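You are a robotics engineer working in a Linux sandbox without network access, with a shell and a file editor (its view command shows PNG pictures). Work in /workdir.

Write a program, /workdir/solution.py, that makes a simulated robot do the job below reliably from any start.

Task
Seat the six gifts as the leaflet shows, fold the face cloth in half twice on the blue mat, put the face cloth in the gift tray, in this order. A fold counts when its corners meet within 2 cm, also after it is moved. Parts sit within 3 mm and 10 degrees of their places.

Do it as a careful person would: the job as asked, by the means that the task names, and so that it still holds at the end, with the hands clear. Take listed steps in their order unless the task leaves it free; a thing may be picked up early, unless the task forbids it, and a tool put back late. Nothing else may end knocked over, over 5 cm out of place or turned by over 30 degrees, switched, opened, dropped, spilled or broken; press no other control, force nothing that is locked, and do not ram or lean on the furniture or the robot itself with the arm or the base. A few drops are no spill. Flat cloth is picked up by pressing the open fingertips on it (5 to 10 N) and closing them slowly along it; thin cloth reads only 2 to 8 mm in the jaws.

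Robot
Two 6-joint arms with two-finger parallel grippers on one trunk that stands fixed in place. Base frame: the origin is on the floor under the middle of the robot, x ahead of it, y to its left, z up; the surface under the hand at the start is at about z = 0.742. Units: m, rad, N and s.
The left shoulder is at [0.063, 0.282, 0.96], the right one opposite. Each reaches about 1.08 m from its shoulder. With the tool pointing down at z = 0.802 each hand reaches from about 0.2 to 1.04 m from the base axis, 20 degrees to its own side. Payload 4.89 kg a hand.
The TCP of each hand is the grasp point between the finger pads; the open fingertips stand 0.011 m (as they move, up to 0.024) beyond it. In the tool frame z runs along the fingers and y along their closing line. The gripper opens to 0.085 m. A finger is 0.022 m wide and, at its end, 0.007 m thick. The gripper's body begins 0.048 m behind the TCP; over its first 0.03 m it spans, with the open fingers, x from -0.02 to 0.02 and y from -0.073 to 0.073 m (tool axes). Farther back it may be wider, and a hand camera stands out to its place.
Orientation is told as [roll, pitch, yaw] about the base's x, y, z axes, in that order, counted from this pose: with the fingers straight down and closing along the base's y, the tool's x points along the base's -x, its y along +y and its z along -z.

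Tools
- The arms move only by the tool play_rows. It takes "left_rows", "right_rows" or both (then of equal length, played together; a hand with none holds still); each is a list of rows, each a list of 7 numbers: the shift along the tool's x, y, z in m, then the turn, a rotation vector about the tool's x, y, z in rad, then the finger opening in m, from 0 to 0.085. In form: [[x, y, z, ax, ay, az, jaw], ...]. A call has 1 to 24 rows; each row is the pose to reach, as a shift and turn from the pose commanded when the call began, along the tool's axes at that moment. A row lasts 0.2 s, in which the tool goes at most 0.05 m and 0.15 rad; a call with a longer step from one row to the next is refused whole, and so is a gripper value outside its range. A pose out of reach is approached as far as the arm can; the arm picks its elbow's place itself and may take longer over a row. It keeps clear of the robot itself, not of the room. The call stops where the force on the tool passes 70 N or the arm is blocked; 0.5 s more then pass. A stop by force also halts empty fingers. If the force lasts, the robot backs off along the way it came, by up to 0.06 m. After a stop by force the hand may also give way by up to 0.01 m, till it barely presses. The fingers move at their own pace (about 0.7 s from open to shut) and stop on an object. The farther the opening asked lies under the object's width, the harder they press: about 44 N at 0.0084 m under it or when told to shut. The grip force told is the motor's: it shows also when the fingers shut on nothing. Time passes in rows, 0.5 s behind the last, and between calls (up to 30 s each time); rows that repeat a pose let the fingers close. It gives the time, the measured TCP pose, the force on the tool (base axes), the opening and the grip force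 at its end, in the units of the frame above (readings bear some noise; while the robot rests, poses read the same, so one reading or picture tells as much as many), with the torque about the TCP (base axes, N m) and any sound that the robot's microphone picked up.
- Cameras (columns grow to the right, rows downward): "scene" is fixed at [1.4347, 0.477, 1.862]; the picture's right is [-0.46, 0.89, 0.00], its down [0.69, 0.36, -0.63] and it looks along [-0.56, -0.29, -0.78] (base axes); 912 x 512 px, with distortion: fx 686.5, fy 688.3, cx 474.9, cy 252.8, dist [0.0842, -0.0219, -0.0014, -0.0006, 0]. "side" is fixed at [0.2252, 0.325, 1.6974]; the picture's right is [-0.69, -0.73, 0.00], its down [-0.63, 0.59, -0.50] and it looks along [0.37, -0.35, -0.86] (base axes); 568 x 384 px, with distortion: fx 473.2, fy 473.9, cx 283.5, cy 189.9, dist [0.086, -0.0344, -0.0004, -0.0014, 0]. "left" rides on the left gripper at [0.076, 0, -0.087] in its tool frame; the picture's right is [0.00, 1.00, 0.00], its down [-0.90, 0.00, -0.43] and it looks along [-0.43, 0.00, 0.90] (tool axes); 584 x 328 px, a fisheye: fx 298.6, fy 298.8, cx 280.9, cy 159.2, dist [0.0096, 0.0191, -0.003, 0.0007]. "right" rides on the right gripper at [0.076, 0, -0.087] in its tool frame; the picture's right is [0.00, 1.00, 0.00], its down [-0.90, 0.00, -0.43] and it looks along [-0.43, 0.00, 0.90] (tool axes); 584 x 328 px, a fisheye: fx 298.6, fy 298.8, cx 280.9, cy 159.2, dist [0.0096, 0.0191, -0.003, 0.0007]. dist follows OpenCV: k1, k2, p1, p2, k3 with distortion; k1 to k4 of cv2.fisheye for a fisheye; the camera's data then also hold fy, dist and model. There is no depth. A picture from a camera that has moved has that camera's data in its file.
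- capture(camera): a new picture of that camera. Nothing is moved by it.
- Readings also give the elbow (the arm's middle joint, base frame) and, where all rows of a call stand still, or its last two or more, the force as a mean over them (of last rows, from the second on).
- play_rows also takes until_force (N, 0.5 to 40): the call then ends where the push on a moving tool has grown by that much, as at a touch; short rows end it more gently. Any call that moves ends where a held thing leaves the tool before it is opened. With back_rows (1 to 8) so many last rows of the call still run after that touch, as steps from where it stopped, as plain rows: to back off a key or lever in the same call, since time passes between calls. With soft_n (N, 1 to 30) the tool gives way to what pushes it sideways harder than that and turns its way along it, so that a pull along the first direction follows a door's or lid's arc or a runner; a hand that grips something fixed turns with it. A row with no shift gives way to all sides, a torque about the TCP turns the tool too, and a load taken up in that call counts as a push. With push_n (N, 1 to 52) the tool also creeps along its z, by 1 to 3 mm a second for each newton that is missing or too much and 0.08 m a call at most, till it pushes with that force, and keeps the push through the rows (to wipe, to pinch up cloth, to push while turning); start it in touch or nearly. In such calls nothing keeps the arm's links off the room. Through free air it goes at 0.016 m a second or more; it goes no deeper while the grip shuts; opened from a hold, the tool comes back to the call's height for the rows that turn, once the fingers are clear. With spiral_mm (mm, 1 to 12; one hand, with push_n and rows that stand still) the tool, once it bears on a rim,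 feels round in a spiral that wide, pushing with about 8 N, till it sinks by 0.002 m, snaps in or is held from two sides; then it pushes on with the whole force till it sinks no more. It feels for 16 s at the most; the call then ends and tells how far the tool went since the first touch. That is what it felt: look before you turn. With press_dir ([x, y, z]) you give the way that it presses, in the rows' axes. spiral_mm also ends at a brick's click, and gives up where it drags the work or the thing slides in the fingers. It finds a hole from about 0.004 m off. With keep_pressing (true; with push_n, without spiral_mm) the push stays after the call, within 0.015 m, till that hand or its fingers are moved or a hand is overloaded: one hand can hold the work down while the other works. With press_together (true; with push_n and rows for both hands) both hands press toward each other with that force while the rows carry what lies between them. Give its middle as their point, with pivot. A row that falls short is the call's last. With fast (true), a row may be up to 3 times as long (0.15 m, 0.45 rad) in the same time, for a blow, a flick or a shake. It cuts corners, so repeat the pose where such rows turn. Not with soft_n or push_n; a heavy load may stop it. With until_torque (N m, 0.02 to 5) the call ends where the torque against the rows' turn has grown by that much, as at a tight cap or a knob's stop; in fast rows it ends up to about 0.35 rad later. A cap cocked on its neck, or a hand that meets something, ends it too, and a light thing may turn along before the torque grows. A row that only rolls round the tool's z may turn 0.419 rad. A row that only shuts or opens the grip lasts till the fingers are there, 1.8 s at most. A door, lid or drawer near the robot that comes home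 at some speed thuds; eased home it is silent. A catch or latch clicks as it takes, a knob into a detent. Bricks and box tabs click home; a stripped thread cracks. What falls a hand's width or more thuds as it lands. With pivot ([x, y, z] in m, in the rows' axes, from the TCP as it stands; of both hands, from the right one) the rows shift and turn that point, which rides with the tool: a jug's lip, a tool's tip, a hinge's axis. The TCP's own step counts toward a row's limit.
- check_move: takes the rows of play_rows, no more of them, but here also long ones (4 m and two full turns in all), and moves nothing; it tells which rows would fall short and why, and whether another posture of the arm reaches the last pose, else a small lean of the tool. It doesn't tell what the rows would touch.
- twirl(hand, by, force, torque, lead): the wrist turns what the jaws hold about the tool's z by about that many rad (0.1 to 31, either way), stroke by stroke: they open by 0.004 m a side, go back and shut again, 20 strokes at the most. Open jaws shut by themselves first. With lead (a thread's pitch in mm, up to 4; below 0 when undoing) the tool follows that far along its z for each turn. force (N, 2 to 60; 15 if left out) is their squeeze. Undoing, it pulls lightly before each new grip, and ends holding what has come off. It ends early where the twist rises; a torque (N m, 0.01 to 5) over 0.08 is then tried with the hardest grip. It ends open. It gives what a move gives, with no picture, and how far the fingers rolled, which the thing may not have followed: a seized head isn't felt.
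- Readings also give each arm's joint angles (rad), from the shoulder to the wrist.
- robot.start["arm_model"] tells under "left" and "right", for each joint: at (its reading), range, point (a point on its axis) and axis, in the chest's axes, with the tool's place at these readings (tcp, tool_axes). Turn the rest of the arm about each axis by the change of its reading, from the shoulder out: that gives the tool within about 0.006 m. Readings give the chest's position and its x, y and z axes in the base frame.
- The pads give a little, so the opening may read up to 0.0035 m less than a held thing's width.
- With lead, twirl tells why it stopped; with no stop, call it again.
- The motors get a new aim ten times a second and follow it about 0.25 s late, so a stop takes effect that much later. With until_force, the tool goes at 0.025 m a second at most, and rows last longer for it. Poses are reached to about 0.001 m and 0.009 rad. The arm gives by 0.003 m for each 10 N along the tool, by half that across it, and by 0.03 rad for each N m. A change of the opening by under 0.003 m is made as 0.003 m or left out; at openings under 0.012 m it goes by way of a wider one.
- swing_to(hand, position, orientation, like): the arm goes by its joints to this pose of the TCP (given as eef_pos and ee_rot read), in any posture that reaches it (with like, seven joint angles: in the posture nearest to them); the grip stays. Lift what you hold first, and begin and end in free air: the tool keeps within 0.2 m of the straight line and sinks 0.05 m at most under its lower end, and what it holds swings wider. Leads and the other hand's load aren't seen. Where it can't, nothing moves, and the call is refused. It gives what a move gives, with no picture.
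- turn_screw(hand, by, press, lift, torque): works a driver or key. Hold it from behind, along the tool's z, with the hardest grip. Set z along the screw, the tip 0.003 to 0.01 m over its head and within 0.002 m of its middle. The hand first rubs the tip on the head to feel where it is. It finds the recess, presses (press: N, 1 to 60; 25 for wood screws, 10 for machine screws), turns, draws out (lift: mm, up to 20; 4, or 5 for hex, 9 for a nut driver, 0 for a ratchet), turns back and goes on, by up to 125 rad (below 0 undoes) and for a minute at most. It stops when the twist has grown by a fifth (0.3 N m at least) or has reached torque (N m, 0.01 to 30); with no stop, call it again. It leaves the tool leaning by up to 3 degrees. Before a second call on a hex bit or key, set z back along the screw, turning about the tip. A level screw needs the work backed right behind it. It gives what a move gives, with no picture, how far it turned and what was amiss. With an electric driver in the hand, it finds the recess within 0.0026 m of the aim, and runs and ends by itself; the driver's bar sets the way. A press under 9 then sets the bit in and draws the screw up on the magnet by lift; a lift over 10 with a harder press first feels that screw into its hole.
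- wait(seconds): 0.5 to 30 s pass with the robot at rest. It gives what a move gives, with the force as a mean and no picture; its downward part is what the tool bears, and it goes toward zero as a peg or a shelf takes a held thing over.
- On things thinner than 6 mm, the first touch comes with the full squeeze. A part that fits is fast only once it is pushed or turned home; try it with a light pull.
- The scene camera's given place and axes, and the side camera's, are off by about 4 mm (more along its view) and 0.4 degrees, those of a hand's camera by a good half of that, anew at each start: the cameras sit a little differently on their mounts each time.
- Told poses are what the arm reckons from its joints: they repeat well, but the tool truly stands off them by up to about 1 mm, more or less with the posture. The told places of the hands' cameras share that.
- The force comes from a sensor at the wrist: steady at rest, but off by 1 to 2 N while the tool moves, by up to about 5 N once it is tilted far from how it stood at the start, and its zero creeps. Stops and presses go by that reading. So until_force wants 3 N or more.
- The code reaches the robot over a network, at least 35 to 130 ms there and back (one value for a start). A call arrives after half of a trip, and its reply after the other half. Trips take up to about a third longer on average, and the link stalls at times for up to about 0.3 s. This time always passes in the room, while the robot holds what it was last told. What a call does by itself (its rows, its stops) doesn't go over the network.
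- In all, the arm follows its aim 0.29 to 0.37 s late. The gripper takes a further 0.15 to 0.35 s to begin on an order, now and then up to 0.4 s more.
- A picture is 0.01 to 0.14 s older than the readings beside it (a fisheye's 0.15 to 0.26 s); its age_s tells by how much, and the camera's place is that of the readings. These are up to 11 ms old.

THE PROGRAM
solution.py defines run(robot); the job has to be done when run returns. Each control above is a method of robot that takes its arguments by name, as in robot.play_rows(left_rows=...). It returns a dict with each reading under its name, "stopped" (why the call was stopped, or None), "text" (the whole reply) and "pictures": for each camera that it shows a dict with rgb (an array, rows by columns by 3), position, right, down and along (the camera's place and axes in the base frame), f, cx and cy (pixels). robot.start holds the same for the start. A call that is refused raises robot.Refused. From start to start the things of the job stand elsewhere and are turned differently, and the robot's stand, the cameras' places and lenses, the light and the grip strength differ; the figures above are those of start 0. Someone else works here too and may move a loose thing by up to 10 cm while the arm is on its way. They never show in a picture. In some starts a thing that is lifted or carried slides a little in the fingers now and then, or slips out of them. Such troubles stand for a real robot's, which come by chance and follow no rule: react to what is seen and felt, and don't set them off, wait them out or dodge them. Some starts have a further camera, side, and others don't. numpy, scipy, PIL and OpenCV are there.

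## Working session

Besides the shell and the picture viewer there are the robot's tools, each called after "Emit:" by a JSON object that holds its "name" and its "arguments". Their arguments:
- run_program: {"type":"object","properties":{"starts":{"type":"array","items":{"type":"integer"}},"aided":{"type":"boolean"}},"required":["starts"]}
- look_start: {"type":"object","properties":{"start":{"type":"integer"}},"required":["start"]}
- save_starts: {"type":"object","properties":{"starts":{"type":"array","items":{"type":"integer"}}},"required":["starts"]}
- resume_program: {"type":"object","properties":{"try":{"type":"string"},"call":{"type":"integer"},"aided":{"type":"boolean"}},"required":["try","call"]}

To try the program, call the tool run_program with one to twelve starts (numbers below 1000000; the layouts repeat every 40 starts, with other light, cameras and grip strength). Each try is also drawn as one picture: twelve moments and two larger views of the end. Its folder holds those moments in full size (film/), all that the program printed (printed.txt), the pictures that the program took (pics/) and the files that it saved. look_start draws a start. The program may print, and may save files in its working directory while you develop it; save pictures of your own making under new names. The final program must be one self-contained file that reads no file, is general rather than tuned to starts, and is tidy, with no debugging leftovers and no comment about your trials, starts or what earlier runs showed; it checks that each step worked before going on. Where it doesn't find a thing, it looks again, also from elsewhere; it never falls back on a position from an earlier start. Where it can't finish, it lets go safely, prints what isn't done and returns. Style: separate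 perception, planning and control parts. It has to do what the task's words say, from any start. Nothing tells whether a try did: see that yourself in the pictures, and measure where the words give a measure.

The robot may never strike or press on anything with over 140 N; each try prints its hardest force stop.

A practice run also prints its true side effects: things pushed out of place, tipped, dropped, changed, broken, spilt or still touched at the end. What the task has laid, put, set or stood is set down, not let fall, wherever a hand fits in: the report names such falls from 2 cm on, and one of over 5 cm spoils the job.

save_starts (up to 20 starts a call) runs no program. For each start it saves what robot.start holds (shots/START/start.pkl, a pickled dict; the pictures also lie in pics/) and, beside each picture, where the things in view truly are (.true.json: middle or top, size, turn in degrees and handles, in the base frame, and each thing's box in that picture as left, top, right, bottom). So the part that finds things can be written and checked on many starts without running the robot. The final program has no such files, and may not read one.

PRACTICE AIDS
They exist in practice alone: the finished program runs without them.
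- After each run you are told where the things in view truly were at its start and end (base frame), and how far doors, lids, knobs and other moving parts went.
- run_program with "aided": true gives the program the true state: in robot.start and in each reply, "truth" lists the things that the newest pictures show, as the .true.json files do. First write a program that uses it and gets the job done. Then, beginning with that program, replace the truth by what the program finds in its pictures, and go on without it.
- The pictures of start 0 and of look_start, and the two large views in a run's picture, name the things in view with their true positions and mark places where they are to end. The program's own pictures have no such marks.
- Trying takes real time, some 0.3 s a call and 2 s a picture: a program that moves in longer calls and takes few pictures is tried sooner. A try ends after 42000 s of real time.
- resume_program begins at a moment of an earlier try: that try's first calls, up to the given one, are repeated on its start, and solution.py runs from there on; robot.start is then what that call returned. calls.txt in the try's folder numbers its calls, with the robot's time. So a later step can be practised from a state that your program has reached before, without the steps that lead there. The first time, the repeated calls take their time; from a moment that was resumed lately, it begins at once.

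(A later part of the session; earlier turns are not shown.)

```bash
cd /workdir && cat src/45_plan_cloth.py
```

```text
# A knot of a stroke on the cloth: the fingertips' place, the heading along which they close, their
# opening, the wrist's tilt toward that heading, and whether the tool may lean to gain reach.
Knot = namedtuple("Knot", "point heading opening tilt loose", defaults=(0.0, 0.0, True))
# A stroke takes hold of the cloth with a kind of grip, may lift it clear, leads it somewhere and
# leaves it there.
Stroke = namedtuple("Stroke", "grip take lift lead leave", defaults=([], [], []))
# How a hand does a stroke: on which side its camera is, and its pitch about the closing line.
STYLES = [(side, pitch) for pitch in (0.0, 0.15, -0.15, 0.3, -0.3, 0.45, -0.45, 0.6, -0.6) for side in (1, -1)]

PINCH = 0.05
# A grip at a corner stands this far from the hem beside it.
GRIP_INSET = 0.018
CLOTH_HOVER = TABLE + 0.085
# The first fold puts the upper layer this far toward the end that stays down in the second, to
# make up for the shorter way of the inner layers round the second crease.
LAYER_LEAD = 0.011
# How far short of its goal the fingers stop with a scooped hem, which unrolls when they open.
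FIRST_SHORT, SECOND_SHORT = 0.035, 0.041
# By the number of layers: how far inside its hem a scoop holds the cloth down, how far from the
# corner it does so, and at which height the shut fingertips move the top layer alone.
SCOOP_DEPTH = {1: 0.037, 2: 0.043, 4: 0.05}
SCOOP_INSET = {1: 0.019, 2: 0.058, 4: 0.03}
NUDGE_HEIGHT = {2: 0.0075, 4: 0.017, 5: 0.021}


def knot_pose(hand, knot, style):
    side, pitch = style
    axes = leaned(tool_axes(knot.heading + side * np.pi / 2, pitch), direction(knot.heading), knot.tilt)
    home = unit((ARM_BASE[hand] - knot.point)[:2])
    for lean in np.arange(0, 0.81 if knot.loose else 0.01, 0.04):
        tool = leaned(axes, home, lean)
        rise = 0.011 * abs(tool[2, 0]) + knot.opening / 2 * (abs(tool[2, 1]) - abs(axes[2, 1]))
        pose = tips_at(knot.point + UP * rise, tool, knot.opening)
        if wrist_span(hand, pose) < UPPER_ARM + FOREARM - 0.012:
            break
    return pose


def narrowed(stroke, share):
    """A stroke that makes only a share of its move from the end of its lift to the start of its lead."""
    shift = (1 - share) * (stroke.lift[-1].point - stroke.lead[0].point)
    lead, leave = ([knot._replace(point=knot.point + shift) for knot in part] for part in stroke[-2:])
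    return stroke._replace(lead=lead, leave=leave)


class Handling(namedtuple("Handling", "slant strokes styles")):
    """A stroke and a style for one hand or both; slant tells how far from upright the tools are."""

    def poses(self, *parts):
        return {hand: [knot_pose(hand, knot, self.styles[hand]) for part in parts for knot in getattr(stroke, part)]
                for hand, stroke in self.strokes.items()}


def stroke_options(bench, hand, stroke):
    """Each style in which a hand can do a stroke, the most upright first, with the arm's postures."""
    _, take, lift, lead, leave = stroke
    closing = [take[1]._replace(opening=take[1].opening / 3), take[-1]]
    knots = take[1::-1] + closing + lift + lead[::-1 - len(lead) // 12 * 3][::-1] + leave[-1:]
    knots += narrowed(stroke, 0.0).lead[:0:-2] if lift else []
    other = HANDS[hand == "left"]
    resting = posture(other, rest_pose(other, -1))
    for style in STYLES:
        arms = []
        for knot in knots:
            pose = knot_pose(hand, knot, style)
            arm = posture(hand, pose)
            if bench.margin(hand, pose, resting) < 0 or bench.tray_room(arm) < 0.001:
                break
            if arms and abs(arm.roll - arms[-1].roll) > np.pi:
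                break
            arms.append(arm)
        else:
            yield style, arms


def plan_handling(bench, strokes):
    """The most upright way for the hands to do their strokes together, or None."""
    first, *other = [stroke_options(bench, hand, stroke) for hand, stroke in strokes.items()]
    first = list(itertools.islice(first, None if other else 1))
    choices = [(sum(abs(style[1]) for style, _ in choice), choice)
               for choice in (itertools.product(first, *other) if first else ())]
    for total, choice in sorted(choices, key=lambda c: c[0]):
        styles, arms = zip(*choice)
        if not other or min(map(arm_gap, *arms)) > 0.02:
            return Handling(total, strokes, dict(zip(strokes, styles)))
    return None


def slant(plan):
    return np.inf if plan is None else plan.slant


def cheapest(rated):
    """Of pairs of a cost and a plan or None, the plan for which cost and slant are least."""
    return min(rated, key=lambda pair: pair[0] + slant(pair[1]), default=(0, None))[1]


def best_hand(bench, stroke):
    """The stroke done by the hand that stays most nearly upright in it, or None."""
    hands = sorted(HANDS, key=lambda hand: norm(ARM_BASE[hand] - stroke.take[0].point))
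    return min((plan_handling(bench, {hand: stroke}) for hand in hands), key=slant)


def pinch_grip(point, inward):
    """Above a point, open on the cloth there, and shut; this takes the top layer alone."""
    return Stroke("pinch", [
        Knot(at_height(point, CLOTH_HOVER), inward, PINCH, 0.0, False),
        Knot(at_height(point, TABLE + 0.007), inward, PINCH, 0.0, False),
        Knot(at_height(point + 0.4 * PINCH * direction(inward), TABLE + 0.004), inward, 0.0, 0.0, False)])


def scoop_grip(edge, inward, layers):
    """The inner finger rests on the layers while the outer one, on the mat, pushes them up to it."""
    knots, way, thickness = [], direction(inward), 0.0038 * layers
    depth = SCOOP_DEPTH[layers]
    for opening in np.linspace(depth + 0.012, thickness + 0.005, 14):
        tilt = np.arcsin(thickness / (opening + 0.007))
        point = edge + (depth - opening / 2 * np.cos(tilt)) * way
        z = TABLE + thickness - 0.0013 - opening / 2 * np.sin(tilt)
        knots.append(Knot(at_height(point, z), inward, opening, -tilt, False))
    return Stroke("scoop", [knots[0]._replace(point=at_height(knots[0].point, CLOTH_HOVER)), *knots,
                            knots[-1]._replace(opening=0.0)])


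def brush_knots(last, way, opening=0.035, length=0.08, rise=0.0):
    """The fingers open and brush the hem that they held, which lies folded back, out flat."""
    return [last._replace(point=last.point + shift, opening=opening)
            for shift in (at_height(0.012 * way), at_height(length * way, rise))]


def arc_knots(start, end, height=0.065):
    """From a knot over an arc to a point, where the tool is upright."""
    return [Knot(start.point + (end - start.point) * (t / 2 + (1 - np.cos(np.pi * t)) / 4)
                 + UP * height * np.sin(np.pi * t), start.heading, 0.0, start.tilt * (1 - t))
            for t in np.linspace(0, 1, 17)[1:]]


def first_fold_strokes(square, hands, toward):
    """Corners 0 and 3 of the square go onto 1 and 2; toward is 1 to lead to 3's side, else -1."""
    strokes, across = {}, unit(square[2] - square[1])
    for hand, held, met, side in zip(hands, square[[0, 3]], square[[1, 2]], (1, -1)):
        way, inset = unit(met - held), SCOOP_INSET[1] * side * across
        grip = scoop_grip(held + inset, heading(way), 1)
        end = met + inset - FIRST_SHORT * way + toward * LAYER_LEAD * across
        lead = arc_knots(grip.take[-1], at_height(end, TABLE + 0.018))
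        strokes[hand] = grip._replace(lead=lead, leave=brush_knots(lead[-1], way, 0.03, 0.042, 0.012))
    return strokes


def strip_of(square, toward):
    """The corners after the first fold: the free ones, first that which moves next, then the crease's."""
    creased = (square[:2].mean(0), square[2:].mean(0))[::-toward]
    return np.array([*square[1:3][::toward], *creased])


def stack_of(strip):
    """The corners after the second fold: that at which all four meet, then along the ends of the strip."""
    return np.array([strip[1], strip[2], strip[2:].mean(0), strip[:2].mean(0)])


def second_fold_stroke(strip):
    way = unit(strip[1] - strip[0])
    inset = SCOOP_INSET[2] * leftward(way) * np.sign(leftward(way) @ (strip[3] - strip[0]))
    skew = way * ((strip[3] - strip[0]) @ way) * SCOOP_INSET[2] / norm(strip[3] - strip[0])
    grip = scoop_grip(strip[0] + inset + skew, heading(way), 2)
    lead = arc_knots(grip.take[-1], at_height(strip[1] + inset - skew - SECOND_SHORT * way, TABLE + 0.03))
    return grip._replace(lead=lead, leave=brush_knots(lead[-1], way, 0.04, 0.07, 0.004))


def plan_nudge(bench, point, shift, layers):
    """How the shut fingertips slide the top layer of the folded cloth along, or None."""
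    z = TABLE + NUDGE_HEIGHT[layers]
    path = [at_height(*spot) for spot in ((point, CLOTH_HOVER), (point, z), (point + shift, z),
                                          (point + shift, z + 0.015), (point + shift, z + 0.03))]
    strokes = ([Knot(spot, heading(shift) + turn, loose=False) for spot in path] for turn in (0.0, np.pi / 2))
    return min((best_hand(bench, Stroke("touch", knots[:2], [], knots[2:3], knots[3:])) for knots in strokes),
               key=slant)


def raising_stroke(stack):
    """Scoop up the folded cloth where its four hems lie on each other, and raise it on end."""
    way = unit(stack[1] - stack[0])
    grip = scoop_grip(stack[0] + SCOOP_INSET[4] * unit(stack[3] - stack[0]), heading(way), 4)
    held = grip.take[-1]._replace(loose=True)
    return grip._replace(lead=[held._replace(point=held.point + at_height(run * way, rise))
                               for run, rise in ((0.015, 0.05), (0.06, 0.12), (0.09, 0.2))])


def stow_stroke(stack, place):
    """Lift the folded cloth and lay it on a place; its hems are let go while they have room to unroll."""
    stroke = raising_stroke(stack)
    aim = place + 0.01 * unit(place[1] - place[0]) + 0.006 * unit(place[3] - place[0])
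    held, last = stroke.lead[-1], raising_stroke(aim).take[-1]._replace(loose=True)
    down = [last._replace(point=last.point + at_height(run * direction(last.heading), 0.034 + rise))
            for run, rise in ((0.1, 0.15), (0.1, 0.115), (0.05, 0.07), (0.015, 0.025), (0.0, 0.0))]
    over = [held._replace(point=held.point + t * (down[0].point - held.point),
                          heading=held.heading + t * wrap(last.heading - held.heading)) for t in (1 / 3, 2 / 3)]
    opened = Knot(down[-1].point + UP * 0.006, last.heading, 0.075, held.tilt + 0.35)
    return stroke._replace(lead=stroke.lead + over + down,
                           leave=[opened, opened._replace(point=opened.point + UP * 0.08)])


Stowing = namedtuple("Stowing", "slant handling place")


def plan_stowing(bench, stack):
    """How one hand takes the folded cloth to the tray and where its corners will be, or None."""
    rated, middle = [], to_world(bench.tray, box(*COMPARTMENT).mean(0))
    for turn in wrap(bench.tray[2] + np.pi / 2 * np.arange(4) - heading(stack[1] - stack[0])):
        place = middle + turned(stack - stack.mean(0), turn)
        plan = best_hand(bench, stow_stroke(stack, place))
        rated.append((0.03 * abs(turn), plan and Stowing(plan.slant, plan, place)))
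    return cheapest(rated)


Folding = namedtuple("Folding", "slant handling strip")


def plan_folding(bench, square, bound=np.inf):
    """How to do both folds and lift the result, with side 3-0 of the square going first; or None."""
    if box_distance(bench.mat, MAT, strip_of(square, 1)).max() > -0.01:
        return None
    plans = []
    for toward in (1, -1):
        strip = strip_of(square, toward)
        later = 2 * slant(best_hand(bench, raising_stroke(stack_of(strip))))
        if later < bound:
            later += 2 * slant(best_hand(bench, second_fold_stroke(strip)))
        if later < bound:
            first = min((plan_handling(bench, first_fold_strokes(square, hands, toward))
                         for hands in (HANDS, HANDS[::-1])), key=slant)
            plans += [Folding(first.slant + later, first, strip)] if first else []
    return min(plans, key=slant, default=None)


def folding_places(bench):
    """Squares on the free part of the mat, those best within both arms' reach first."""
    rated = []
    for centre in Chart(bench.mat, MAT - CLOTH, 0.02).points.reshape(-1, 2):
        for angle in bench.mat[2] + np.radians(np.arange(0, 360, 15)):
            square = to_world(np.array([*centre, angle]), centred_box((CLOTH, CLOTH)))
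            if box_distance(bench.mat, MAT, square).max() > -0.035:
                continue
            if box_distance(bench.tray, TRAY, np.linspace(square, np.roll(square, 1, 0), 6)).min() < 0.04:
                continue
            far = np.array([norm(square - ARM_BASE[hand][:2]) for hand in HANDS]) - (0, 0.06, 0.06, 0)
            stretch = min(max(far[0, :2].max(), far[1, 2:].max()), max(far[1, :2].max(), far[0, 2:].max()))
            rated.append((max(stretch, 0.8) + 0.1 * stretch - 0.05 * np.cos(angle)
                          + 0.2 * abs(to_local(bench.mat, centre)[1]), square))
    return [square for _, square in sorted(rated, key=lambda r: r[0])]


def plan_workplace(bench):
    """The square on which the cloth is best spread out for folding, and the slant of that work."""
    best, least = None, np.inf
    for count, square in enumerate(folding_places(bench)):
        if least < 0.003 * count:
            break
        plan = plan_folding(bench, square, least - 0.01)
        if slant(plan) < least - 0.01:
            best, least = square, plan.slant
    if best is None:
        raise Unfinished("there is no room within reach to fold the face cloth")
    return best, least


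def free_room(bench, point):
    """How far a point lies inside the part of the mat that the tray leaves free."""
    return min(-box_distance(bench.mat, MAT, point), box_distance(bench.tray, TRAY, point) - 0.01)


def lay_strokes(bench, grips, end, way):
    """Lift the cloth clear by one grip or two, and draw it down onto the mat, going that way to the end.

    Of two grips the first comes to the left of the way, and they are a hem's length apart.
    """
    hang, span = (0.2, CLOTH - 0.02) if len(grips) == 2 else (0.29, 0.0)
    middle = np.mean([grip.take[-1].point for grip in grips], 0)
    rise = np.interp(box_distance(bench.tray, TRAY, middle), (0.05, 0.2), (hang + 0.05, 0.5 * hang))
    raised, strokes = middle + UP * rise, []
    down = [at_height(end - run * way, TABLE + height) for run, height in (
        (hang + 0.04, hang + 0.05), (0.7 * hang + 0.035, 0.7 * hang), (0.05, 0.03), (0.0, 0.011))]
    for grip, out in zip(grips, (leftward(way), -leftward(way))):
        held = grip.take[-1]
        arm = (held.point - middle)[:2]
        twist = wrap(heading(out) - heading(arm) if span else heading(way) - held.heading)
        turn = twist + wrap(heading(way) - held.heading - twist, np.pi)
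        slack = np.clip(norm(arm) - 0.005, 0.0, 0.1) * unit(arm)
        lift = [Knot(raised + t * (down[0] - raised) + at_height(turned(slack, t * twist))
                     + UP * t * (1 - t) * (down[0] - raised), held.heading + t * turn) for t in np.linspace(0, 1, 4)]
        lead = [Knot(point + at_height(span / 2 * out), held.heading + turn) for point in down]
        strokes.append(grip._replace(lift=lift, lead=lead, leave=brush_knots(lead[-1], way)))
    return strokes


def plan_drag(bench, grips, centre):
    """How one hand lays the cloth out by the first of the grips that it can do, or None."""
    lines = []
    for way, back in itertools.product(direction(bench.mat[2] + np.arange(12) * np.pi / 6), (0.08, 0.14)):
        tail = centre - back * way
        stretch = max(norm(tail + 0.05 * way - ARM_BASE[hand][:2]) for hand in HANDS)
        if free_room(bench, tail) > 0.06 and free_room(bench, tail + 0.34 * way) > 0.03:
            lines.append((min(free_room(bench, tail), 0.12) - max(stretch, 0.8), tail + 0.29 * way, way))
    for grip in grips:
        if not best_hand(bench, grip):
            continue
        inward = direction(grip.take[0].heading)
        for _, end, way in sorted(lines, key=lambda line: -line[0] - 0.02 * line[2] @ inward):
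            plan = best_hand(bench, *lay_strokes(bench, [grip], end, way))
            if plan:
                return plan
    return None


def plan_spread(bench, grips, square):
    """How both hands lay the cloth on the square by the ends of a hem, or None."""
    rated = []
    flap = np.mean([0.058 if grip.grip == "pinch" else FIRST_SHORT for grip in grips])
    for hands in (HANDS, HANDS[::-1]):
        if not plan_handling(bench, dict(zip(hands, grips))):
            continue
        for k, order in itertools.product(range(4), (1, -1)):
            hem, way = square[[k, k - 1]].mean(0), unit(square[k] - square[k - 3])
            strokes = lay_strokes(bench, grips[::order], hem - flap * way, way)
            twist = max(abs(stroke.lift[-1].heading - stroke.lift[0].heading) for stroke in strokes)
            if twist < 2.9 and any(direction(stroke.lead[0].heading) @ way > 0 for stroke in strokes):
                rated.append((0.1 * twist - 2 * min(0.04, free_room(bench, hem - 0.29 * way)),
                              plan_handling(bench, dict(zip(hands[::order], strokes)))))
    return cheapest(rated)


def plan_relaying(bench, quad, square):
    """How both hands scoop up a hem of the cloth that lies open and lay it smooth on the square."""
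    rated = []
    for a, b in zip(quad, np.roll(quad, -1, 0)):
        inset = GRIP_INSET * unit(b - a)
        grips = [scoop_grip(point, heading(b - a) + np.pi / 2, 1) for point in (a + inset, b - inset)]
        rated.append((30 * max(0.0, CLOTH - norm(b - a)), plan_spread(bench, grips, square)))
    return cheapest(rated)


def hem_grip(corner, side):
    """A grip that folds up the hem on one side of a corner."""
    hem = corner.inward + side * corner.half
    edge, inward = corner.point + GRIP_INSET * direction(hem), hem - side * np.pi / 2
    if corner.upper:
        return pinch_grip(edge + (0.006 + PINCH / 2) * direction(inward), inward)
    return scoop_grip(edge, inward, 1)._replace(grip="grope")


def hem_between(a, b, outline):
    """How likely two corners are the ends of one hem, and the grips for that hem."""
    runs, guesses = np.linspace(0.04, CLOTH - 0.035, 30)[:, None], []
    for sides in itertools.product((1, -1), repeat=2):
        one, other = (c.point + runs * direction(c.inward + side * c.half) for c, side in zip((a, b), sides))
        guesses.append((norm(one - other[::-1]).min(), sides))
    fit = np.interp(norm(a.point - b.point) / CLOTH, (0.4, 0.8, 0.94, 1.04, 1.09), (0.3, 0.8, 1, 1, 0), left=0)
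    outside = np.mean(norm(np.linspace(a.point, b.point, 20)[:, None] - outline[::3]).min(1) < 0.012)
    return (a.likeness * b.likeness * fit * (0.6 + 0.4 * outside),
            [hem_grip(corner, side) for corner, side in zip((a, b), min(guesses)[1])])


def pinch_near(outline, target, inward):
    """The pinch nearest to a target in which both open fingers stand on the cloth, or None."""
    ring = np.float32(outline[::3])
    spots = turned([(x, y) for x in (-PINCH / 2, PINCH / 2) for y in (-0.006, 0.006)], inward)
    points = Chart((*target, inward), (0.11, 0.11), 0.003).points.reshape(-1, 2)
    for point in points[np.argsort(norm(points - target))]:
        if all(cv2.pointPolygonTest(ring, tuple(point + spot), True) > 0.004 for spot in spots):
            return pinch_grip(point, inward)
    return None


def single_grips(cloth, chance):
    """Grips for one hand: at the cloth's own corners, at what sticks out, or where it is nearest."""
    outline, middle = cloth.outline, cloth.outline.mean(0)
    for corner in sorted(cloth.corners, key=lambda c: chance() - c.likeness):
        yield from (hem_grip(corner, side) for side in (1, -1) if corner.likeness > 0.55)
    nearest = outline[norm(outline).argmin()]
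    ends = sorted(cloth.tips, key=lambda tip: chance() + norm(tip.point) - 4 * norm(tip.point - middle))
    for (point, inward, *_), turn in itertools.product(
            ends + [(nearest, heading(middle - nearest)), (middle, 0.0)], (0.0, 0.8, -0.8, 1.6)):
        yield from filter(None, [pinch_near(outline, point, inward + turn)])


def plan_unfolding(bench, cloth, square, last, chance):
    """The next move toward a flat cloth: not by the same two corners as the last, and varied by chance."""
    laid = [np.mean([knot.point[:2] for knot in stroke.leave], 0) for stroke in last.strokes.values()] if last else []
    hems = []
    for pair in itertools.combinations(cloth.corners, 2):
        score, grips = hem_between(*pair, cloth.outline)
        again = len(laid) == 2 and all(norm(laid - corner.point).min() < 0.06 for corner in pair)
        hems.append((score * (0.3 if again and area(cloth.outline) < 0.75 * CLOTH ** 2 else 1 + chance()), grips))
    hems.sort(key=lambda hem: -hem[0])
    plans = ((-3 * score, plan_spread(bench, grips, square)) for score, grips in hems[:8] if score > 0.15)
    return (cheapest(itertools.islice((pair for pair in plans if pair[1]), 3))
            or plan_drag(bench, single_grips(cloth, chance), square.mean(0)))
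```

```bash
cd /workdir && cat src/65_control_cloth.py src/90_run.py
```

```text
class ClothHands:
    """Does strokes on the cloth."""

    def __init__(self, arms, eyes):
        self.arms, self.eyes = arms, eyes

    def handle(self, plan, cloth, pace=0.03):
        if plan is None:
            raise Setback("no hand reaches the face cloth")
        self.get_ready(plan, cloth)
        take = plan.poses("take")
        grips = {"pinch": self.pinch, "grope": self.grope, "scoop": self.scoop, "touch": self.touch}
        for kind, grip in grips.items():
            poses = {hand: take[hand] for hand, stroke in plan.strokes.items() if stroke.grip == kind}
            if poses:
                grip(poses)
        if all(stroke.lift for stroke in plan.strokes.values()):
            self.lead(plan.poses("lift"), pace)
            plan = self.pull_taut(plan) if len(take) == 2 else plan
        self.lead(plan.poses("lead"), pace)
        leave = plan.poses("leave")
        self.arms.follow({hand: poses[:1] for hand, poses in leave.items()}, step=0.003, turn=0.05)
        self.arms.follow({hand: poses[1:] for hand, poses in leave.items()}, step=0.01)
        for hand in leave:
            self.arms.rise(hand, CLOTH_HOVER)

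    def get_ready(self, plan, cloth):
        """Bring the hands to the start of their strokes, and see that the cloth still lies as it did."""
        ways = plan.poses("take", "lift", "lead", "leave")
        goals = {hand: way[0] for hand, way in ways.items()}
        for hand in goals if len(goals) == 1 else ():
            self.arms.clear_way(hand, ways[hand])
        for hand in (*goals, *goals):
            if not self.arms.is_at(hand, goals[hand]):
                self.arms.travel(hand, goals[hand])
        if not all(self.arms.is_at(*goal) for goal in goals.items()):
            raise Setback("the arms are in each other's way")
        hand = next(iter(goals))
        if not lies_as_before(self.eyes.view(hand), cloth.outline, goals[hand].position):
            raise Setback("the face cloth has moved")

    def pinch(self, take):
        """Press the open fingertips on the cloth and close them along it."""
        self.arms.follow({hand: [shifted(poses[1], UP * 0.02)] for hand, poses in take.items()}, step=0.02)
        self.arms.follow({hand: poses[1:2] for hand, poses in take.items()}, step=0.004, until_force=6)
        paths = {}
        for hand, poses in take.items():
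            now, slide = self.arms.pose(hand), at_height(tips(poses[2]) - tips(poses[1]))
            paths[hand] = [Pose(now.position + t * slide, now.axes, PINCH * (1 - t))
                           for t in np.clip(np.arange(-3, 8) / 6, 0, 1)]
        self.arms.play(paths, push_n=7)
        self.expect_cloth(take)

    def touch(self, take):
        self.arms.follow({hand: [shifted(poses[1], UP * 0.012)] for hand, poses in take.items()}, step=0.02)
        self.arms.follow({hand: poses[1:2] for hand, poses in take.items()}, step=0.003)

    def scoop(self, take):
        """Set the open fingertips down across a hem and close them along the cloth."""
        self.touch(take)
        self.close(take)

    def grope(self, take):
        """Scoop where it is not known how thick the cloth lies."""
        raised = {}
        for hand, poses in take.items():
            self.arms.move(hand, shifted(poses[1], UP * 0.025), step=0.02)
            touched = self.arms.move(hand, poses[1], step=0.004, until_force=10)
            rise = touched * (self.arms.pose(hand).position - poses[1].position) * UP
            raised[hand] = [shifted(pose, rise) for pose in poses]
        self.close(raised)

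    def close(self, take):
        self.arms.play({hand: poses[2:] + poses[-1:] * 3 for hand, poses in take.items()})
        self.expect_cloth(take)

    def expect_cloth(self, hands):
        if min(self.arms.width(hand) for hand in hands) < 0.002:
            raise Setback("the fingers did not get the face cloth")

    def lead(self, ways, pace):
        """Lead the cloth along; if it slips from one of two hands, the other still brings it down."""
        try:
            self.arms.follow(ways, step=pace)
        except Slip:
            hand = next(filter(self.arms.holds, ways), None)
            if hand is None:
                raise
            passed = norm(np.array([pose.position for pose in ways[hand]]) - self.arms.pose(hand).position).argmin()
            self.arms.follow({hand: way[passed:] for hand, way in ways.items()}, step=pace)

    def pull_taut(self, plan):
        """Part the hands until the hem between them is straight; gives the plan for that width."""
        def apart(poses):
            return norm(np.subtract(*map(tips, poses)))

        ends = {hand: poses[:1] for hand, poses in plan.poses("lead").items()}
        limits = apart(self.arms.poses().values()), apart(sum(ends.values(), []))
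        with suppress(Slip):
            if all(map(self.arms.holds, HANDS)):
                self.arms.follow(ends, step=0.0015, until_force=3.5)
        share = np.interp(apart(self.arms.poses().values()) - 0.008, limits, (0, 1))
        return plan._replace(strokes={hand: narrowed(stroke, share) for hand, stroke in plan.strokes.items()})


class ClothFolder:
    """Spreads the face cloth, folds it twice and lays it in the tray; it starts over if corners miss."""

    def __init__(self, arms, eyes, bench):
        self.arms, self.eyes, self.bench = arms, eyes, bench
        self.hands = ClothHands(arms, eyes)
        self.random = np.random.default_rng(0)
        self.top_corners = []

    def pack(self):
        for hand in set(HANDS) - set(self.eyes.mounts):
            persist(self.arms, lambda: self.eyes.calibrate(hand), 3, "the tray could not be measured")
        persist(self.arms, self.fold_and_stow, 6, "the face cloth does not lie folded in the tray")

    def fold_and_stow(self):
        self.stow(*self.fold_again(*self.fold_once(*self.spread(*plan_workplace(self.bench)))))

    def spread(self, workplace, least):
        """Lay the cloth out until it is flat where it can be folded; gives it and the plan for that."""
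        relaid, last = 0, None
        for count in range(20):
            try:
                cloth = self.eyes.find_cloth()
                cloth, self.top_corners = cloth._replace(corners=self.top_corners or cloth.corners), []
                quad = open_square(cloth)
                if quad is not None and unevenness(cloth.outline, quad) < 0.009 + 0.003 * relaid:
                    plan = min((plan_folding(self.bench, np.roll(quad, k, 0)) for k in range(4)), key=slant)
                    if slant(plan) < least + 0.35 + 0.5 * relaid:
                        return cloth, plan
                plan = None if quad is None else plan_relaying(self.bench, quad, workplace)
                relaid += quad is not None
                plan = plan or plan_unfolding(self.bench, cloth, workplace, last,
                                              lambda: self.random.normal(0, 0.02 * count))
                self.hands.handle(plan, cloth)
                self.bench.cloth, last = workplace, plan
            except Setback:
                self.arms.let_go()
        raise Setback("it could not be spread out")

    def align(self, cloth, quad, k, layers, goal):
        """Nudge the top layer's corner to a goal; gives the hems there."""
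        hems = self.eyes.hems_at(quad, k, layers)
        for _ in range(3):
            miss = goal(hems) - hems.top
            plan = 0.007 < norm(miss) < 0.035 and plan_nudge(
                self.bench, hems.top + 0.038 * direction(bisector(quad, k)), 1.3 * miss, layers)
            if not plan:
                break
            self.hands.handle(plan, cloth, 0.004)
            hems = self.eyes.hems_at(quad, k, layers)
        return hems

    def expect_meeting(self, quad, *piles):
        """Each pile holds the corners that are to meet at a corner of the quad, with the top one first."""
        gap = max(norm(a - b) for pile in piles for a, b in itertools.combinations(pile, 2))
        if gap > CORNER_GAP:
            self.top_corners = [Corner(pile[0], bisector(quad, k), np.pi / 4, 1.0, True)
                                for k, pile in enumerate(piles)]
            raise Setback(f"its corners lie {1000 * gap:.0f} mm apart")

    def fold_once(self, cloth, plan):
        """Gives the cloth, the strip that it has become, and both corners at the end that stays down."""
        bottoms = [self.eyes.hems_at(plan.strip, k, 1).outer for k in (0, 1)]
        self.hands.handle(plan.handling, cloth)
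        cloth, strip = self.eyes.find_folded(plan.strip, 2)
        lead = LAYER_LEAD * unit(strip[1] - strip[0])
        piles = np.array([[self.align(cloth, strip, k, 2, lambda _: bottom + lead).top, bottom]
                          for k, bottom in enumerate(bottoms)])
        self.expect_meeting(strip, *piles)
        strip[:2] = piles.mean(1) - lead / 2
        return cloth, strip, piles[1]

    def fold_again(self, cloth, strip, lower):
        """Gives the cloth and the stack that it has become."""
        self.hands.handle(best_hand(self.bench, second_fold_stroke(strip)), cloth)
        cloth, stack = self.eyes.find_folded(stack_of(strip), 4)
        hems = self.align(cloth, stack, 0, 4, lambda _: (lower[0] + 2 * lower[1]) / 3)
        self.expect_meeting(stack, [hems.top, hems.outer, *lower])
        return cloth, stack + hems.outer - stack[0]

    def stow(self, cloth, stack):
        persist(self.arms, lambda: self.eyes.view_insert(HANDS, 0.0, 0.25), 3, "the tray could not be measured")
        plan = plan_stowing(self.bench, stack)
        self.hands.handle(plan and plan.handling, cloth, 0.012)
        self.bench.cloth = plan.place
        cloth, stack = self.eyes.find_folded(plan.place, 5)
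        back = 0.009 * unit(stack[3] - stack[0])
        hems = self.align(cloth, stack, 0, 5, lambda hems: hems.top if norm(hems.outer - hems.top) < 0.016
                          else hems.outer + back)
        self.expect_meeting(stack, [hems.top, hems.outer])
        return cloth, stack, hems


def run(robot):
    bench = Bench()
    arms = Arms(robot, bench)
    eyes = Eyes(robot, arms, bench)
    try:
        views = persist(arms, eyes.survey, 2, "the bench could not be surveyed")
        chart = Chart(bench.mat, MAT, 0.01)
        pink = ndimage.binary_opening(chart.draw(views[0], ["pink"], TABLE + 0.015)["pink"] > 0.5, iterations=2)
        bench.cloth = chart.points[pink]
        for gift in GIFTS:
            eyes.find_gift(gift, views)
        GiftPacker(arms, eyes, bench).seat_all()
        ClothFolder(arms, eyes, bench).pack()
    except (Unfinished, Setback) as trouble:
        arms.let_go()
        print("Not done:", trouble)
```

```bash
cd /workdir && cat src/60_control.py
```

```text
# ======================================================================================
# Control
# ======================================================================================

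ALL_YAWS = np.radians(np.arange(-180, 180, 30))


class Setback(Exception):
    """A move did not go as planned; the step has to look again and start over."""


class Slip(Setback):
    """A held thing has left the fingers."""


def persist(arms, step, tries, failure):
    """Do a step, letting go and starting it over after each setback."""
    last = None
    for _ in range(tries):
        try:
            return step()
        except Setback as setback:
            last = setback
            arms.let_go()
    raise Unfinished(f"{failure} ({last})")


class Arms:
    """Moves the two hands and keeps their latest readings."""

    def __init__(self, robot, bench):
        self.robot, self.bench, self.readings = robot, bench, robot.start
        self.openings = {hand: min(OPEN, max(0.0, self.width(hand))) for hand in HANDS}

    def width(self, hand):
        return self.readings[hand + "_width"]

    def holds(self, hand):
        return self.readings[hand + "_grip_force"] > 3 and self.width(hand) > 0.002

    def force(self, hand):
        return np.array(self.readings[hand + "_ft_force"])

    def pose(self, hand):
        roll, pitch, yaw = self.readings[hand + "_ee_rot"]
        return Pose(np.array(self.readings[hand + "_eef_pos"]), tool_axes(yaw, pitch, roll),
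                    self.openings[hand])

    def poses(self):
        return {hand: self.pose(hand) for hand in HANDS}

    def is_at(self, hand, goal):
        now = self.pose(hand)
        return norm(now.position - goal.position) < 0.012 and turn_between(now, goal) < 0.08

    def play(self, paths, **options):
        """Play one pose a row for each hand; tells whether a touch that was asked for ended it."""
        for first in range(0, len(next(iter(paths.values()))), 24):
            rows = {}
            for hand, path in paths.items():
                now = self.pose(hand)
                rows[hand + "_rows"] = [np.concatenate([
                    (pose.position - now.position) @ now.axes,
                    Rotation.from_matrix(now.axes.T @ pose.axes).as_rotvec(),
                    [np.clip(pose.opening, 0, OPEN)]]).tolist() for pose in path[first:first + 24]]
            try:
                self.readings = self.robot.play_rows(**rows, **options)
            except self.robot.Refused as refusal:
                raise Setback(f"a move was refused: {refusal}") from refusal
            self.openings.update({hand: rows[hand + "_rows"][-1][6] for hand in paths})
            stopped = self.readings["stopped"]
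            if stopped and ("spiral_mm" in options or "as was asked" in stopped):
                return True
            if stopped:
                raise (Slip if "left the tool" in stopped else Setback)(stopped)
        if "out of reach" in self.readings["text"] and not all(self.is_at(h, p[-1]) for h, p in paths.items()):
            raise Setback("a hand fell short")
        return False

    def follow(self, ways, step=0.04, turn=0.13, **options):
        """Lead the hands together along straight lines through their poses."""
        paths = {hand: [self.pose(hand)] for hand in ways}
        for goals in zip(*ways.values()):
            count, excess = 1, np.inf
            while excess > 1:
                share = np.linspace(0, 1, count + 1)
                legs = [sweep(hand, paths[hand][-1], goal, share) for hand, goal in zip(ways, goals)]
                excess = max(max(norm(a.position - b.position) / step, turn_between(a, b) / turn)
                             for leg in legs for a, b in zip(leg, leg[1:]))
                count = max(count + 1, int(count * excess))
            for hand, leg in zip(ways, legs):
                paths[hand] += leg[1:]
        return self.play({hand: path[1:] + path[-1:] for hand, path in paths.items()}, **options)

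    def move(self, hand, *way, **options):
        return self.follow({hand: way}, **options)

    def grip(self, hand, opening):
        """Open or shut the fingers and wait until they are there or hold something."""
        for _ in range(3):
            before = self.width(hand)
            self.play({hand: [self.pose(hand)._replace(opening=opening)] * 2})
            if abs(self.width(hand) - opening) < 0.002 or abs(self.width(hand) - before) < 0.0005:
                return

    def rise(self, hand, z):
        """Lift the fingertips to at least a height, drawing the arm in if it is at full stretch."""
        now = self.pose(hand)
        if tips(now)[2] < z - 0.005:
            goal = shifted(now, UP * (z - tips(now)[2]))
            lacking = max(0.0, 0.01 - posture(hand, goal).slack)
            self.move(hand, shifted(goal, lacking * unit(ARM_BASE[hand] - goal.position)))

    def travel(self, hand, goal):
        """Go to a pose through free air, sending the other arm to rest if it is in the way."""
        other = HANDS[hand == "left"]
        if self._try_route(hand, goal):
            return
        for resting, stage in ((other, 0), (hand, 0), (other, 0), (other, 1), (other, 2)):
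            if self._try_route(resting, rest_pose(resting, stage)) and self._try_route(hand, goal):
                return
        raise Setback(f"the {hand} arm has no free way")

    def clear_way(self, hand, way):
        """Send the other arm to rest if it stands near these poses."""
        other, arms = HANDS[hand == "left"], [posture(hand, pose) for pose in way]

        def gap():
            beside = posture(other, self.pose(other))
            return min(arm_gap(arm, beside) for arm in arms)

        for stage in range(len(REST_PLACES)):
            if gap() < 0.04:
                self._try_route(other, rest_pose(other, stage))
        if gap() < 0.01:
            raise Setback(f"the {other} arm is in the way")

    def clear_view(self, hand, target):
        """Send the other arm to rest if it may hide what this hand is to look at."""
        other = HANDS[hand == "left"]
        if norm((posture(other, self.pose(other)).centres - target)[:, :2]).min() < 0.28:
            self._try_route(other, rest_pose(other))

    def _try_route(self, hand, goal):
        other = HANDS[hand == "left"]
        beside = posture(other, self.pose(other))
        way = (arm_gap(posture(hand, goal), beside) > 0.01
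               and self.bench.route(hand, self.pose(hand), goal, beside))
        if way:
            with suppress(Setback):
                self.move(hand, *way)
        return self.is_at(hand, goal)

    def let_go(self):
        """Set down whatever the hands hold, open them and lift them clear."""
        for hand in HANDS:
            for step in (self._lower, self._open, lambda h: self.rise(h, TABLE + 0.11)):
                with suppress(Setback):
                    step(hand)

    def _lower(self, hand):
        if self.holds(hand):
            now = self.pose(hand)
            self.move(hand, shifted(now, UP * min(0.0, TABLE + 0.012 - tips(now)[2])),
                      step=0.005, until_force=5)

    def _open(self, hand):
        self.grip(hand, np.clip(self.width(hand) + 0.007, 0.03, OPEN))

    def rest(self, hand):
        if norm(self.pose(hand).position - rest_pose(hand).position) > 0.02:
            self.travel(hand, rest_pose(hand))


class Eyes:
    """Takes pictures, moving a hand where that is needed, and keeps the bench up to date."""

    def __init__(self, robot, arms, bench):
        self.robot, self.arms, self.bench = robot, arms, bench
        self.fixed = [name for name in robot.start["pictures"] if name not in HANDS] or ["scene"]
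        self.balances, self.mounts = {}, {}

    def view(self, camera, picture=None):
        if picture is None:
            time.sleep(0.3)  # pictures lag, so the arm has to have been still for a moment
            picture = self.robot.capture(camera=camera)["pictures"][camera]
        view = View(picture, self.balances.get(camera), self.mounts.get(camera),
                    self.arms.width(camera) if camera in HANDS else None)
        self.balances[camera] = view.balance
        return view

    def look_at(self, target, distance, hands=HANDS, yaws=ALL_YAWS, raised=0.0):
        plan = plan_look(self.bench, hands, target, distance, yaws, raised, self.arms.poses())
        if plan is None:
            return None
        try:
            self.arms.travel(*plan)
        except Setback:
            return None
        return self.view(plan[0])

    def look_around(self):
        """Views of the mat from one place after another."""
        for camera in self.fixed:
            yield self.view(camera)
        for spot in ((0, 0), (-0.22, 0), (0.22, 0), (-0.1, 0.15), (-0.1, -0.15)):
            view = self.look_at(at_height(to_world(self.bench.mat, spot), TABLE), 0.42)
            if view:
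                yield view

    def survey(self):
        """Find the mat, the leaflet and the tray; gives the views that were used."""
        bench = self.bench
        views = [self.view(*item) for item in self.robot.start["pictures"].items()]
        bench.mat = find_mat(views) if views else None
        if bench.mat is None:
            for hand in HANDS:
                self.arms.rise(hand, rest_pose(hand).position[2])
                views.append(self.view(hand))
                self.arms.rest(hand)
            views += [self.view(camera) for camera in self.fixed]
            bench.mat = find_mat(views)
        if bench.mat is None:
            raise Unfinished("the blue mat was not found")
        for hand in HANDS:
            self.arms.rise(hand, TABLE + LEAFLET_HEIGHT + 0.04)
        overview = self.look_at(at_height(bench.mat, TABLE), 0.46)
        views += [overview] if overview else []
        bench.leaflet_sides = (leaflet_side(views, bench.mat),)
        self.find_tray(views)
        return views

    def find_tray(self, views=(), may_move=True):
        mat, earlier = self.bench.mat, self.bench.tray if self.mounts else None
        found = [find_tray(view, mat, earlier) for view in views]
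        further = (find_tray(view, mat, earlier) for view in (self.look_around() if may_move else ()))
        for score, pose in itertools.chain(sorted(found, key=lambda f: -f[0]), further):
            if score > 0.4:
                self.bench.tray = pose
                return
        raise Setback("the gift tray was not found")

    def track_tray(self, view):
        """Update the tray from a close view; tells whether it could be measured exactly."""
        bench = self.bench
        pose = measure_tray(view, bench.tray)
        if pose is None:
            score, rough = find_tray(view, bench.mat, bench.tray if self.mounts else None)
            pose = measure_tray(view, rough) if score > 0.25 else None
        if pose is not None:
            bench.tray = pose
        return pose is not None

    def view_insert(self, hands, turn, distance):
        """A view of the insert from one side, in which the tray has been measured."""
        target = at_height(to_world(self.bench.tray, box(*INSERT).mean(0)), INSERT_TOP)
        yaws = heading(target - ARM_BASE[hands[0]]) + turn + np.array([-0.3, 0.0, 0.3])
        view = self.look_at(target, distance, hands, yaws)
        if view and not self.track_tray(view):
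            self.find_tray()
            raise Setback("the tray is not where it was")
        return view

    def views_of_insert(self, hand, sides):
        views = []
        for turn, distance in sides:
            before = self.bench.tray
            view = self.view_insert([hand], turn, distance)
            if views and norm(before[:2] - self.bench.tray[:2]) > (0.004 if hand in self.mounts else 0.016):
                raise Setback("the tray has moved")
            views += [view] if view else []
        return views

    def calibrate(self, hand):
        """Find how a hand's camera sits on its mount, from views of the insert from all sides."""
        views = self.views_of_insert(hand, ((0.0, 0.3), (-1.7, 0.2), (1.7, 0.2)))
        self.mounts[hand] = np.zeros(6)
        if len(views) > 1:
            shots = [shot for view in views for shot in tray_shots(view, self.bench.tray)]
            self.bench.tray, self.mounts[hand], _ = fit_edges(
                shots, self.bench.tray, (0.014, 0.006, 0.002), fit_mount=True)

    def check_gifts(self):
        """Look at the insert from two sides and keep as seated only the gifts that show so."""
        hand = min(self.mounts or HANDS, key=lambda h: norm(ARM_BASE[h][:2] - self.bench.tray[:2]))
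        views = self.views_of_insert(hand, ((-1.2, 0.2), (1.2, 0.2)))
        views += self.views_of_insert(hand, ((0.0, 0.2),)) if len(views) < 2 else []
        self.bench.seated = {gift for gift in GIFTS if sits_in(views, gift, self.bench.pocket(gift))}
        for gift in self.bench.seated:
            self.bench.loose.pop(gift, None)

    def find_gift(self, gift, views=()):
        chart = Chart(self.bench.mat, MAT + (0.16, 0.04), 0.002)
        found = [spot_gift(view, gift, chart, self.bench.tray) for view in views]
        further = (spot_gift(view, gift, chart, self.bench.tray) for view in self.look_around())
        while not found or max(f[0] for f in found) < (0.55 if gift.period else 0.72):
            sighting = next(further, None)
            if sighting is None:
                break
            found.append(sighting)
        score, spot = max(found, key=lambda f: f[0])
        if score < 0.3:
            raise Unfinished(f"the {gift.name} was not found")
        self.bench.loose[gift] = spot

    def find_cloth(self, z=TABLE + 0.004, distance=0.48):
        """The cloth, its outline taken to be at a height, from a hand's view that shows all of it."""
        bench = self.bench
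        guesses = [bench.cloth.mean(0)] if len(bench.cloth) else []
        guesses += [to_world(bench.mat, (x, 0)) for x in (0.0, 0.2, -0.2)]
        cloth = None
        for count in range(5):
            target = at_height(guesses[0], z)
            hands = sorted(HANDS, key=lambda h: (h not in self.mounts, norm(ARM_BASE[h] - target)))
            for hand in hands[::-1] if count == 3 else hands:
                self.arms.clear_view(hand, target)
                view = self.look_at(target, distance + 0.03 * min(count, 2), [hand], raised=0.14)
                if view:
                    break
            shown = view or self.view(self.fixed[0])
            outline, whole = cloth_outline(shown, bench.mat, z)
            if outline is None:
                guesses.append(guesses.pop(0))
                continue
            bench.cloth, guesses[0] = outline[::10], outline.mean(0)
            cloth = describe_cloth(shown, outline, z)
            if whole and view:
                self.track_tray(view)
                break
        if cloth is None:
            raise Unfinished("the face cloth was not found")
        return cloth

    def find_folded(self, expected, layers):
        """The folded cloth and its corners, in the order of those expected."""
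        cloth = self.find_cloth(TABLE + 0.004 * layers, 0.36)
        quad = fitted_quad(cloth.outline, expected)
        if quad is None:
            raise Setback("a fold went wrong")
        return cloth, quad

    def hems_at(self, quad, k, layers):
        """The hems at one corner of the cloth, measured from straight above."""
        corner = at_height(quad[k], TABLE + 0.005 * layers)
        inward = bisector(quad, k)
        targets = corner + at_height(turned([(-0.015, -0.015), (0.055, 0), (0, 0.055)], inward - np.pi / 4))
        home = unit(min((base - corner for base in ARM_BASE.values()), key=norm)[:2])
        for height, aside in ((0.155, 0.0), (0.2, 0.0), (0.18, 0.04), (0.2, 0.09)):
            plan = plan_peer(self.bench, targets, corner + at_height(aside * home, height), self.arms.poses())
            if plan:
                self.arms.travel(*plan)
                hems = measure_corner(self.view(plan[0]), corner, inward)
                if hems:
                    return hems
        raise Setback("a corner of the face cloth could not be measured")

    def gift_near(self, view, gift, point, span=0.24):
        """The exact spot of a gift that lies near a point in a close view, or None."""
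        score, spot = spot_gift(view, gift, Chart((*point[:2], 0.0), (span, span), 0.0015),
                                self.bench.tray)
        return measure_gift(view, gift, spot) if score > 0.45 else None


class GiftPacker:
    """Seats the gifts in the insert, one after the other."""

    def __init__(self, arms, eyes, bench):
        self.arms, self.eyes, self.bench = arms, eyes, bench

    def seat_all(self):
        for _ in range(3):
            for gift in GIFTS:
                if gift not in self.bench.seated:
                    persist(self.arms, lambda: self.seat(gift), 7, f"the {gift.name} is not seated")
            persist(self.arms, self.eyes.check_gifts, 3, "the gifts could not be checked")
            if len(self.bench.seated) == len(GIFTS):
                return
        raise Unfinished("not seated: " + ", ".join(g.name for g in GIFTS if g not in self.bench.seated))

    def seat(self, gift):
        if gift not in self.bench.loose:
            self.eyes.find_gift(gift)
        for _ in range(3):
            plan, stage = self.approach(gift)
            origin = self.bench.loose[gift]
            hang = self.pick_up(gift, plan)
            if stage is None:
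                return self.insert(gift, plan, hang, origin)
            self.put_aside(gift, plan, hang, stage)
        raise Setback(f"the {gift.name} cannot be brought to its pocket")

    def plan(self, gift):
        """A transfer to the pocket, or else to a stage; one askew on the tray goes by a stage."""
        bench, now, favoured = self.bench, self.arms.poses(), self.eyes.mounts
        spot = bench.loose[gift]
        plan = plan_transfer(bench, gift, spot, bench.pocket(gift), now, favoured)
        if plan and spot.foot <= TRAY_FLOOR:
            return plan, None
        stage = plan_staging(bench, gift, spot, now, favoured)
        if stage is None:
            del bench.loose[gift]
            raise Setback(f"no hand can take the {gift.name}")
        return plan_transfer(bench, gift, spot, stage, now, favoured), stage

    def approach(self, gift):
        """Hover over a gift until a close view shows it right under the hand."""
        for _ in range(4):
            plan, stage = self.plan(gift)
            if plan.hand not in self.eyes.mounts:
                self.eyes.calibrate(plan.hand)
            expected = self.bench.loose.pop(gift)
            grasp = gift_grasp(gift, expected, plan.yaw, plan.pitch)
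            self.arms.travel(plan.hand, shifted(grasp, UP * HOVER)._replace(
                opening=min(OPEN, grasp.opening + plan.spread)))
            spot = self.eyes.gift_near(self.eyes.view(plan.hand), gift, expected.pose)
            if spot is None:
                raise Setback(f"the {gift.name} is not where it was")
            twist = wrap(spot.pose[2] - expected.pose[2], gift.period) if gift.period else 0.0
            spot.pose[2] = expected.pose[2] + twist
            self.bench.loose[gift] = spot
            if norm(spot.pose[:2] - expected.pose[:2]) < 0.008 and abs(twist) < 0.12:
                return plan, stage
        raise Setback(f"the {gift.name} could not be measured")

    def pick_up(self, gift, plan):
        """Grip a gift; gives how far its foot hangs below the TCP."""
        arms, hand, spot = self.arms, plan.hand, self.bench.loose.pop(gift)
        grasp = gift_grasp(gift, spot, plan.yaw, plan.pitch)
        spread = grasp._replace(opening=arms.openings[hand])
        arms.move(hand, shifted(spread, UP * 0.028))
        if arms.move(hand, spread, step=0.005, until_force=8):
            raise Setback("a finger met something")
        arms.grip(hand, grasp.opening - 0.0055)
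        if not arms.holds(hand) or arms.width(hand) > grasp.opening + 0.003:
            raise Setback(f"the {gift.name} is not in the fingers")
        return arms.pose(hand).position[2] - spot.foot

    def held_at(self, gift, plan, hang, goal):
        """The hand's pose that has the held gift standing at a spot."""
        end = gift_grasp(gift, goal, plan.yaw + plan.turn, plan.pitch)
        return Pose(at_height(end.position, goal.foot + hang), end.axes, self.arms.openings[plan.hand])

    def carry(self, gift, plan, hang, goal):
        arms, hand, end = self.arms, plan.hand, self.held_at(gift, plan, hang, goal)
        if self.bench.margin(hand, end) < -0.005:
            raise Setback("the place is out of this hand's reach")
        way = carry_way(self.bench, gift, hand, arms.pose(hand), end, hang)
        arms.clear_way(hand, way)
        arms.move(hand, *way, step=0.016, turn=0.1)

    def lower(self, hand, end):
        """Go down until the held gift touches; gives how far above the end pose that was."""
        arms = self.arms
        above = shifted(end, UP * (arms.pose(hand).position[2] - end.position[2]))
        arms.move(hand, above, shifted(end, UP * min(0.02, above.position[2] - end.position[2])), step=0.012)
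        arms.move(hand, shifted(end, -UP * 0.01), step=0.002, until_force=5)
        return arms.pose(hand).position[2] - end.position[2]

    def release(self, hand):
        self.arms.grip(hand, self.arms.width(hand) + 0.007)
        self.arms.move(hand, shifted(self.arms.pose(hand), UP * HOVER))

    def put_aside(self, gift, plan, hang, spot):
        self.carry(gift, plan, hang, spot)
        self.lower(plan.hand, self.held_at(gift, plan, hang, spot))
        self.release(plan.hand)
        self.bench.loose[gift] = spot

    def insert(self, gift, plan, hang, origin):
        """Set the held gift into its pocket, and see that it sits there."""
        arms, hand = self.arms, plan.hand
        try:
            self.hover(gift, plan, hang)
        except Setback:
            if arms.holds(hand):
                self.put_aside(gift, plan._replace(turn=0.0), hang, origin)
                self.eyes.find_tray()
            raise
        if self.lower(hand, self.held_at(gift, plan, hang, self.bench.pocket(gift))) > 0.0065:
            arms.play({hand: [arms.pose(hand)] * 3}, push_n=7, spiral_mm=4)
        self.release(hand)
        arms.grip(hand, OPEN)
        view = self.eyes.view(hand)
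        self.eyes.track_tray(view)
        if not sits_in([view], gift, self.bench.pocket(gift)):
            spot = self.eyes.gift_near(view, gift, self.bench.pocket(gift).pose)
            self.bench.loose.update({gift: spot} if spot else {})
            raise Setback(f"the {gift.name} did not go into its pocket")
        self.bench.seated.add(gift)

    def hover(self, gift, plan, hang):
        """Carry the gift on until a close view shows its pocket right under it."""
        for _ in range(4):
            aim = self.bench.pocket(gift)
            self.carry(gift, plan, hang, aim)
            if not self.eyes.track_tray(self.eyes.view(plan.hand)):
                self.eyes.find_tray([self.eyes.view(camera) for camera in self.eyes.fixed], False)
            elif norm(self.bench.pocket(gift).pose[:2] - aim.pose[:2]) < 0.008:
                return
        raise Setback("the pocket could not be measured")
```

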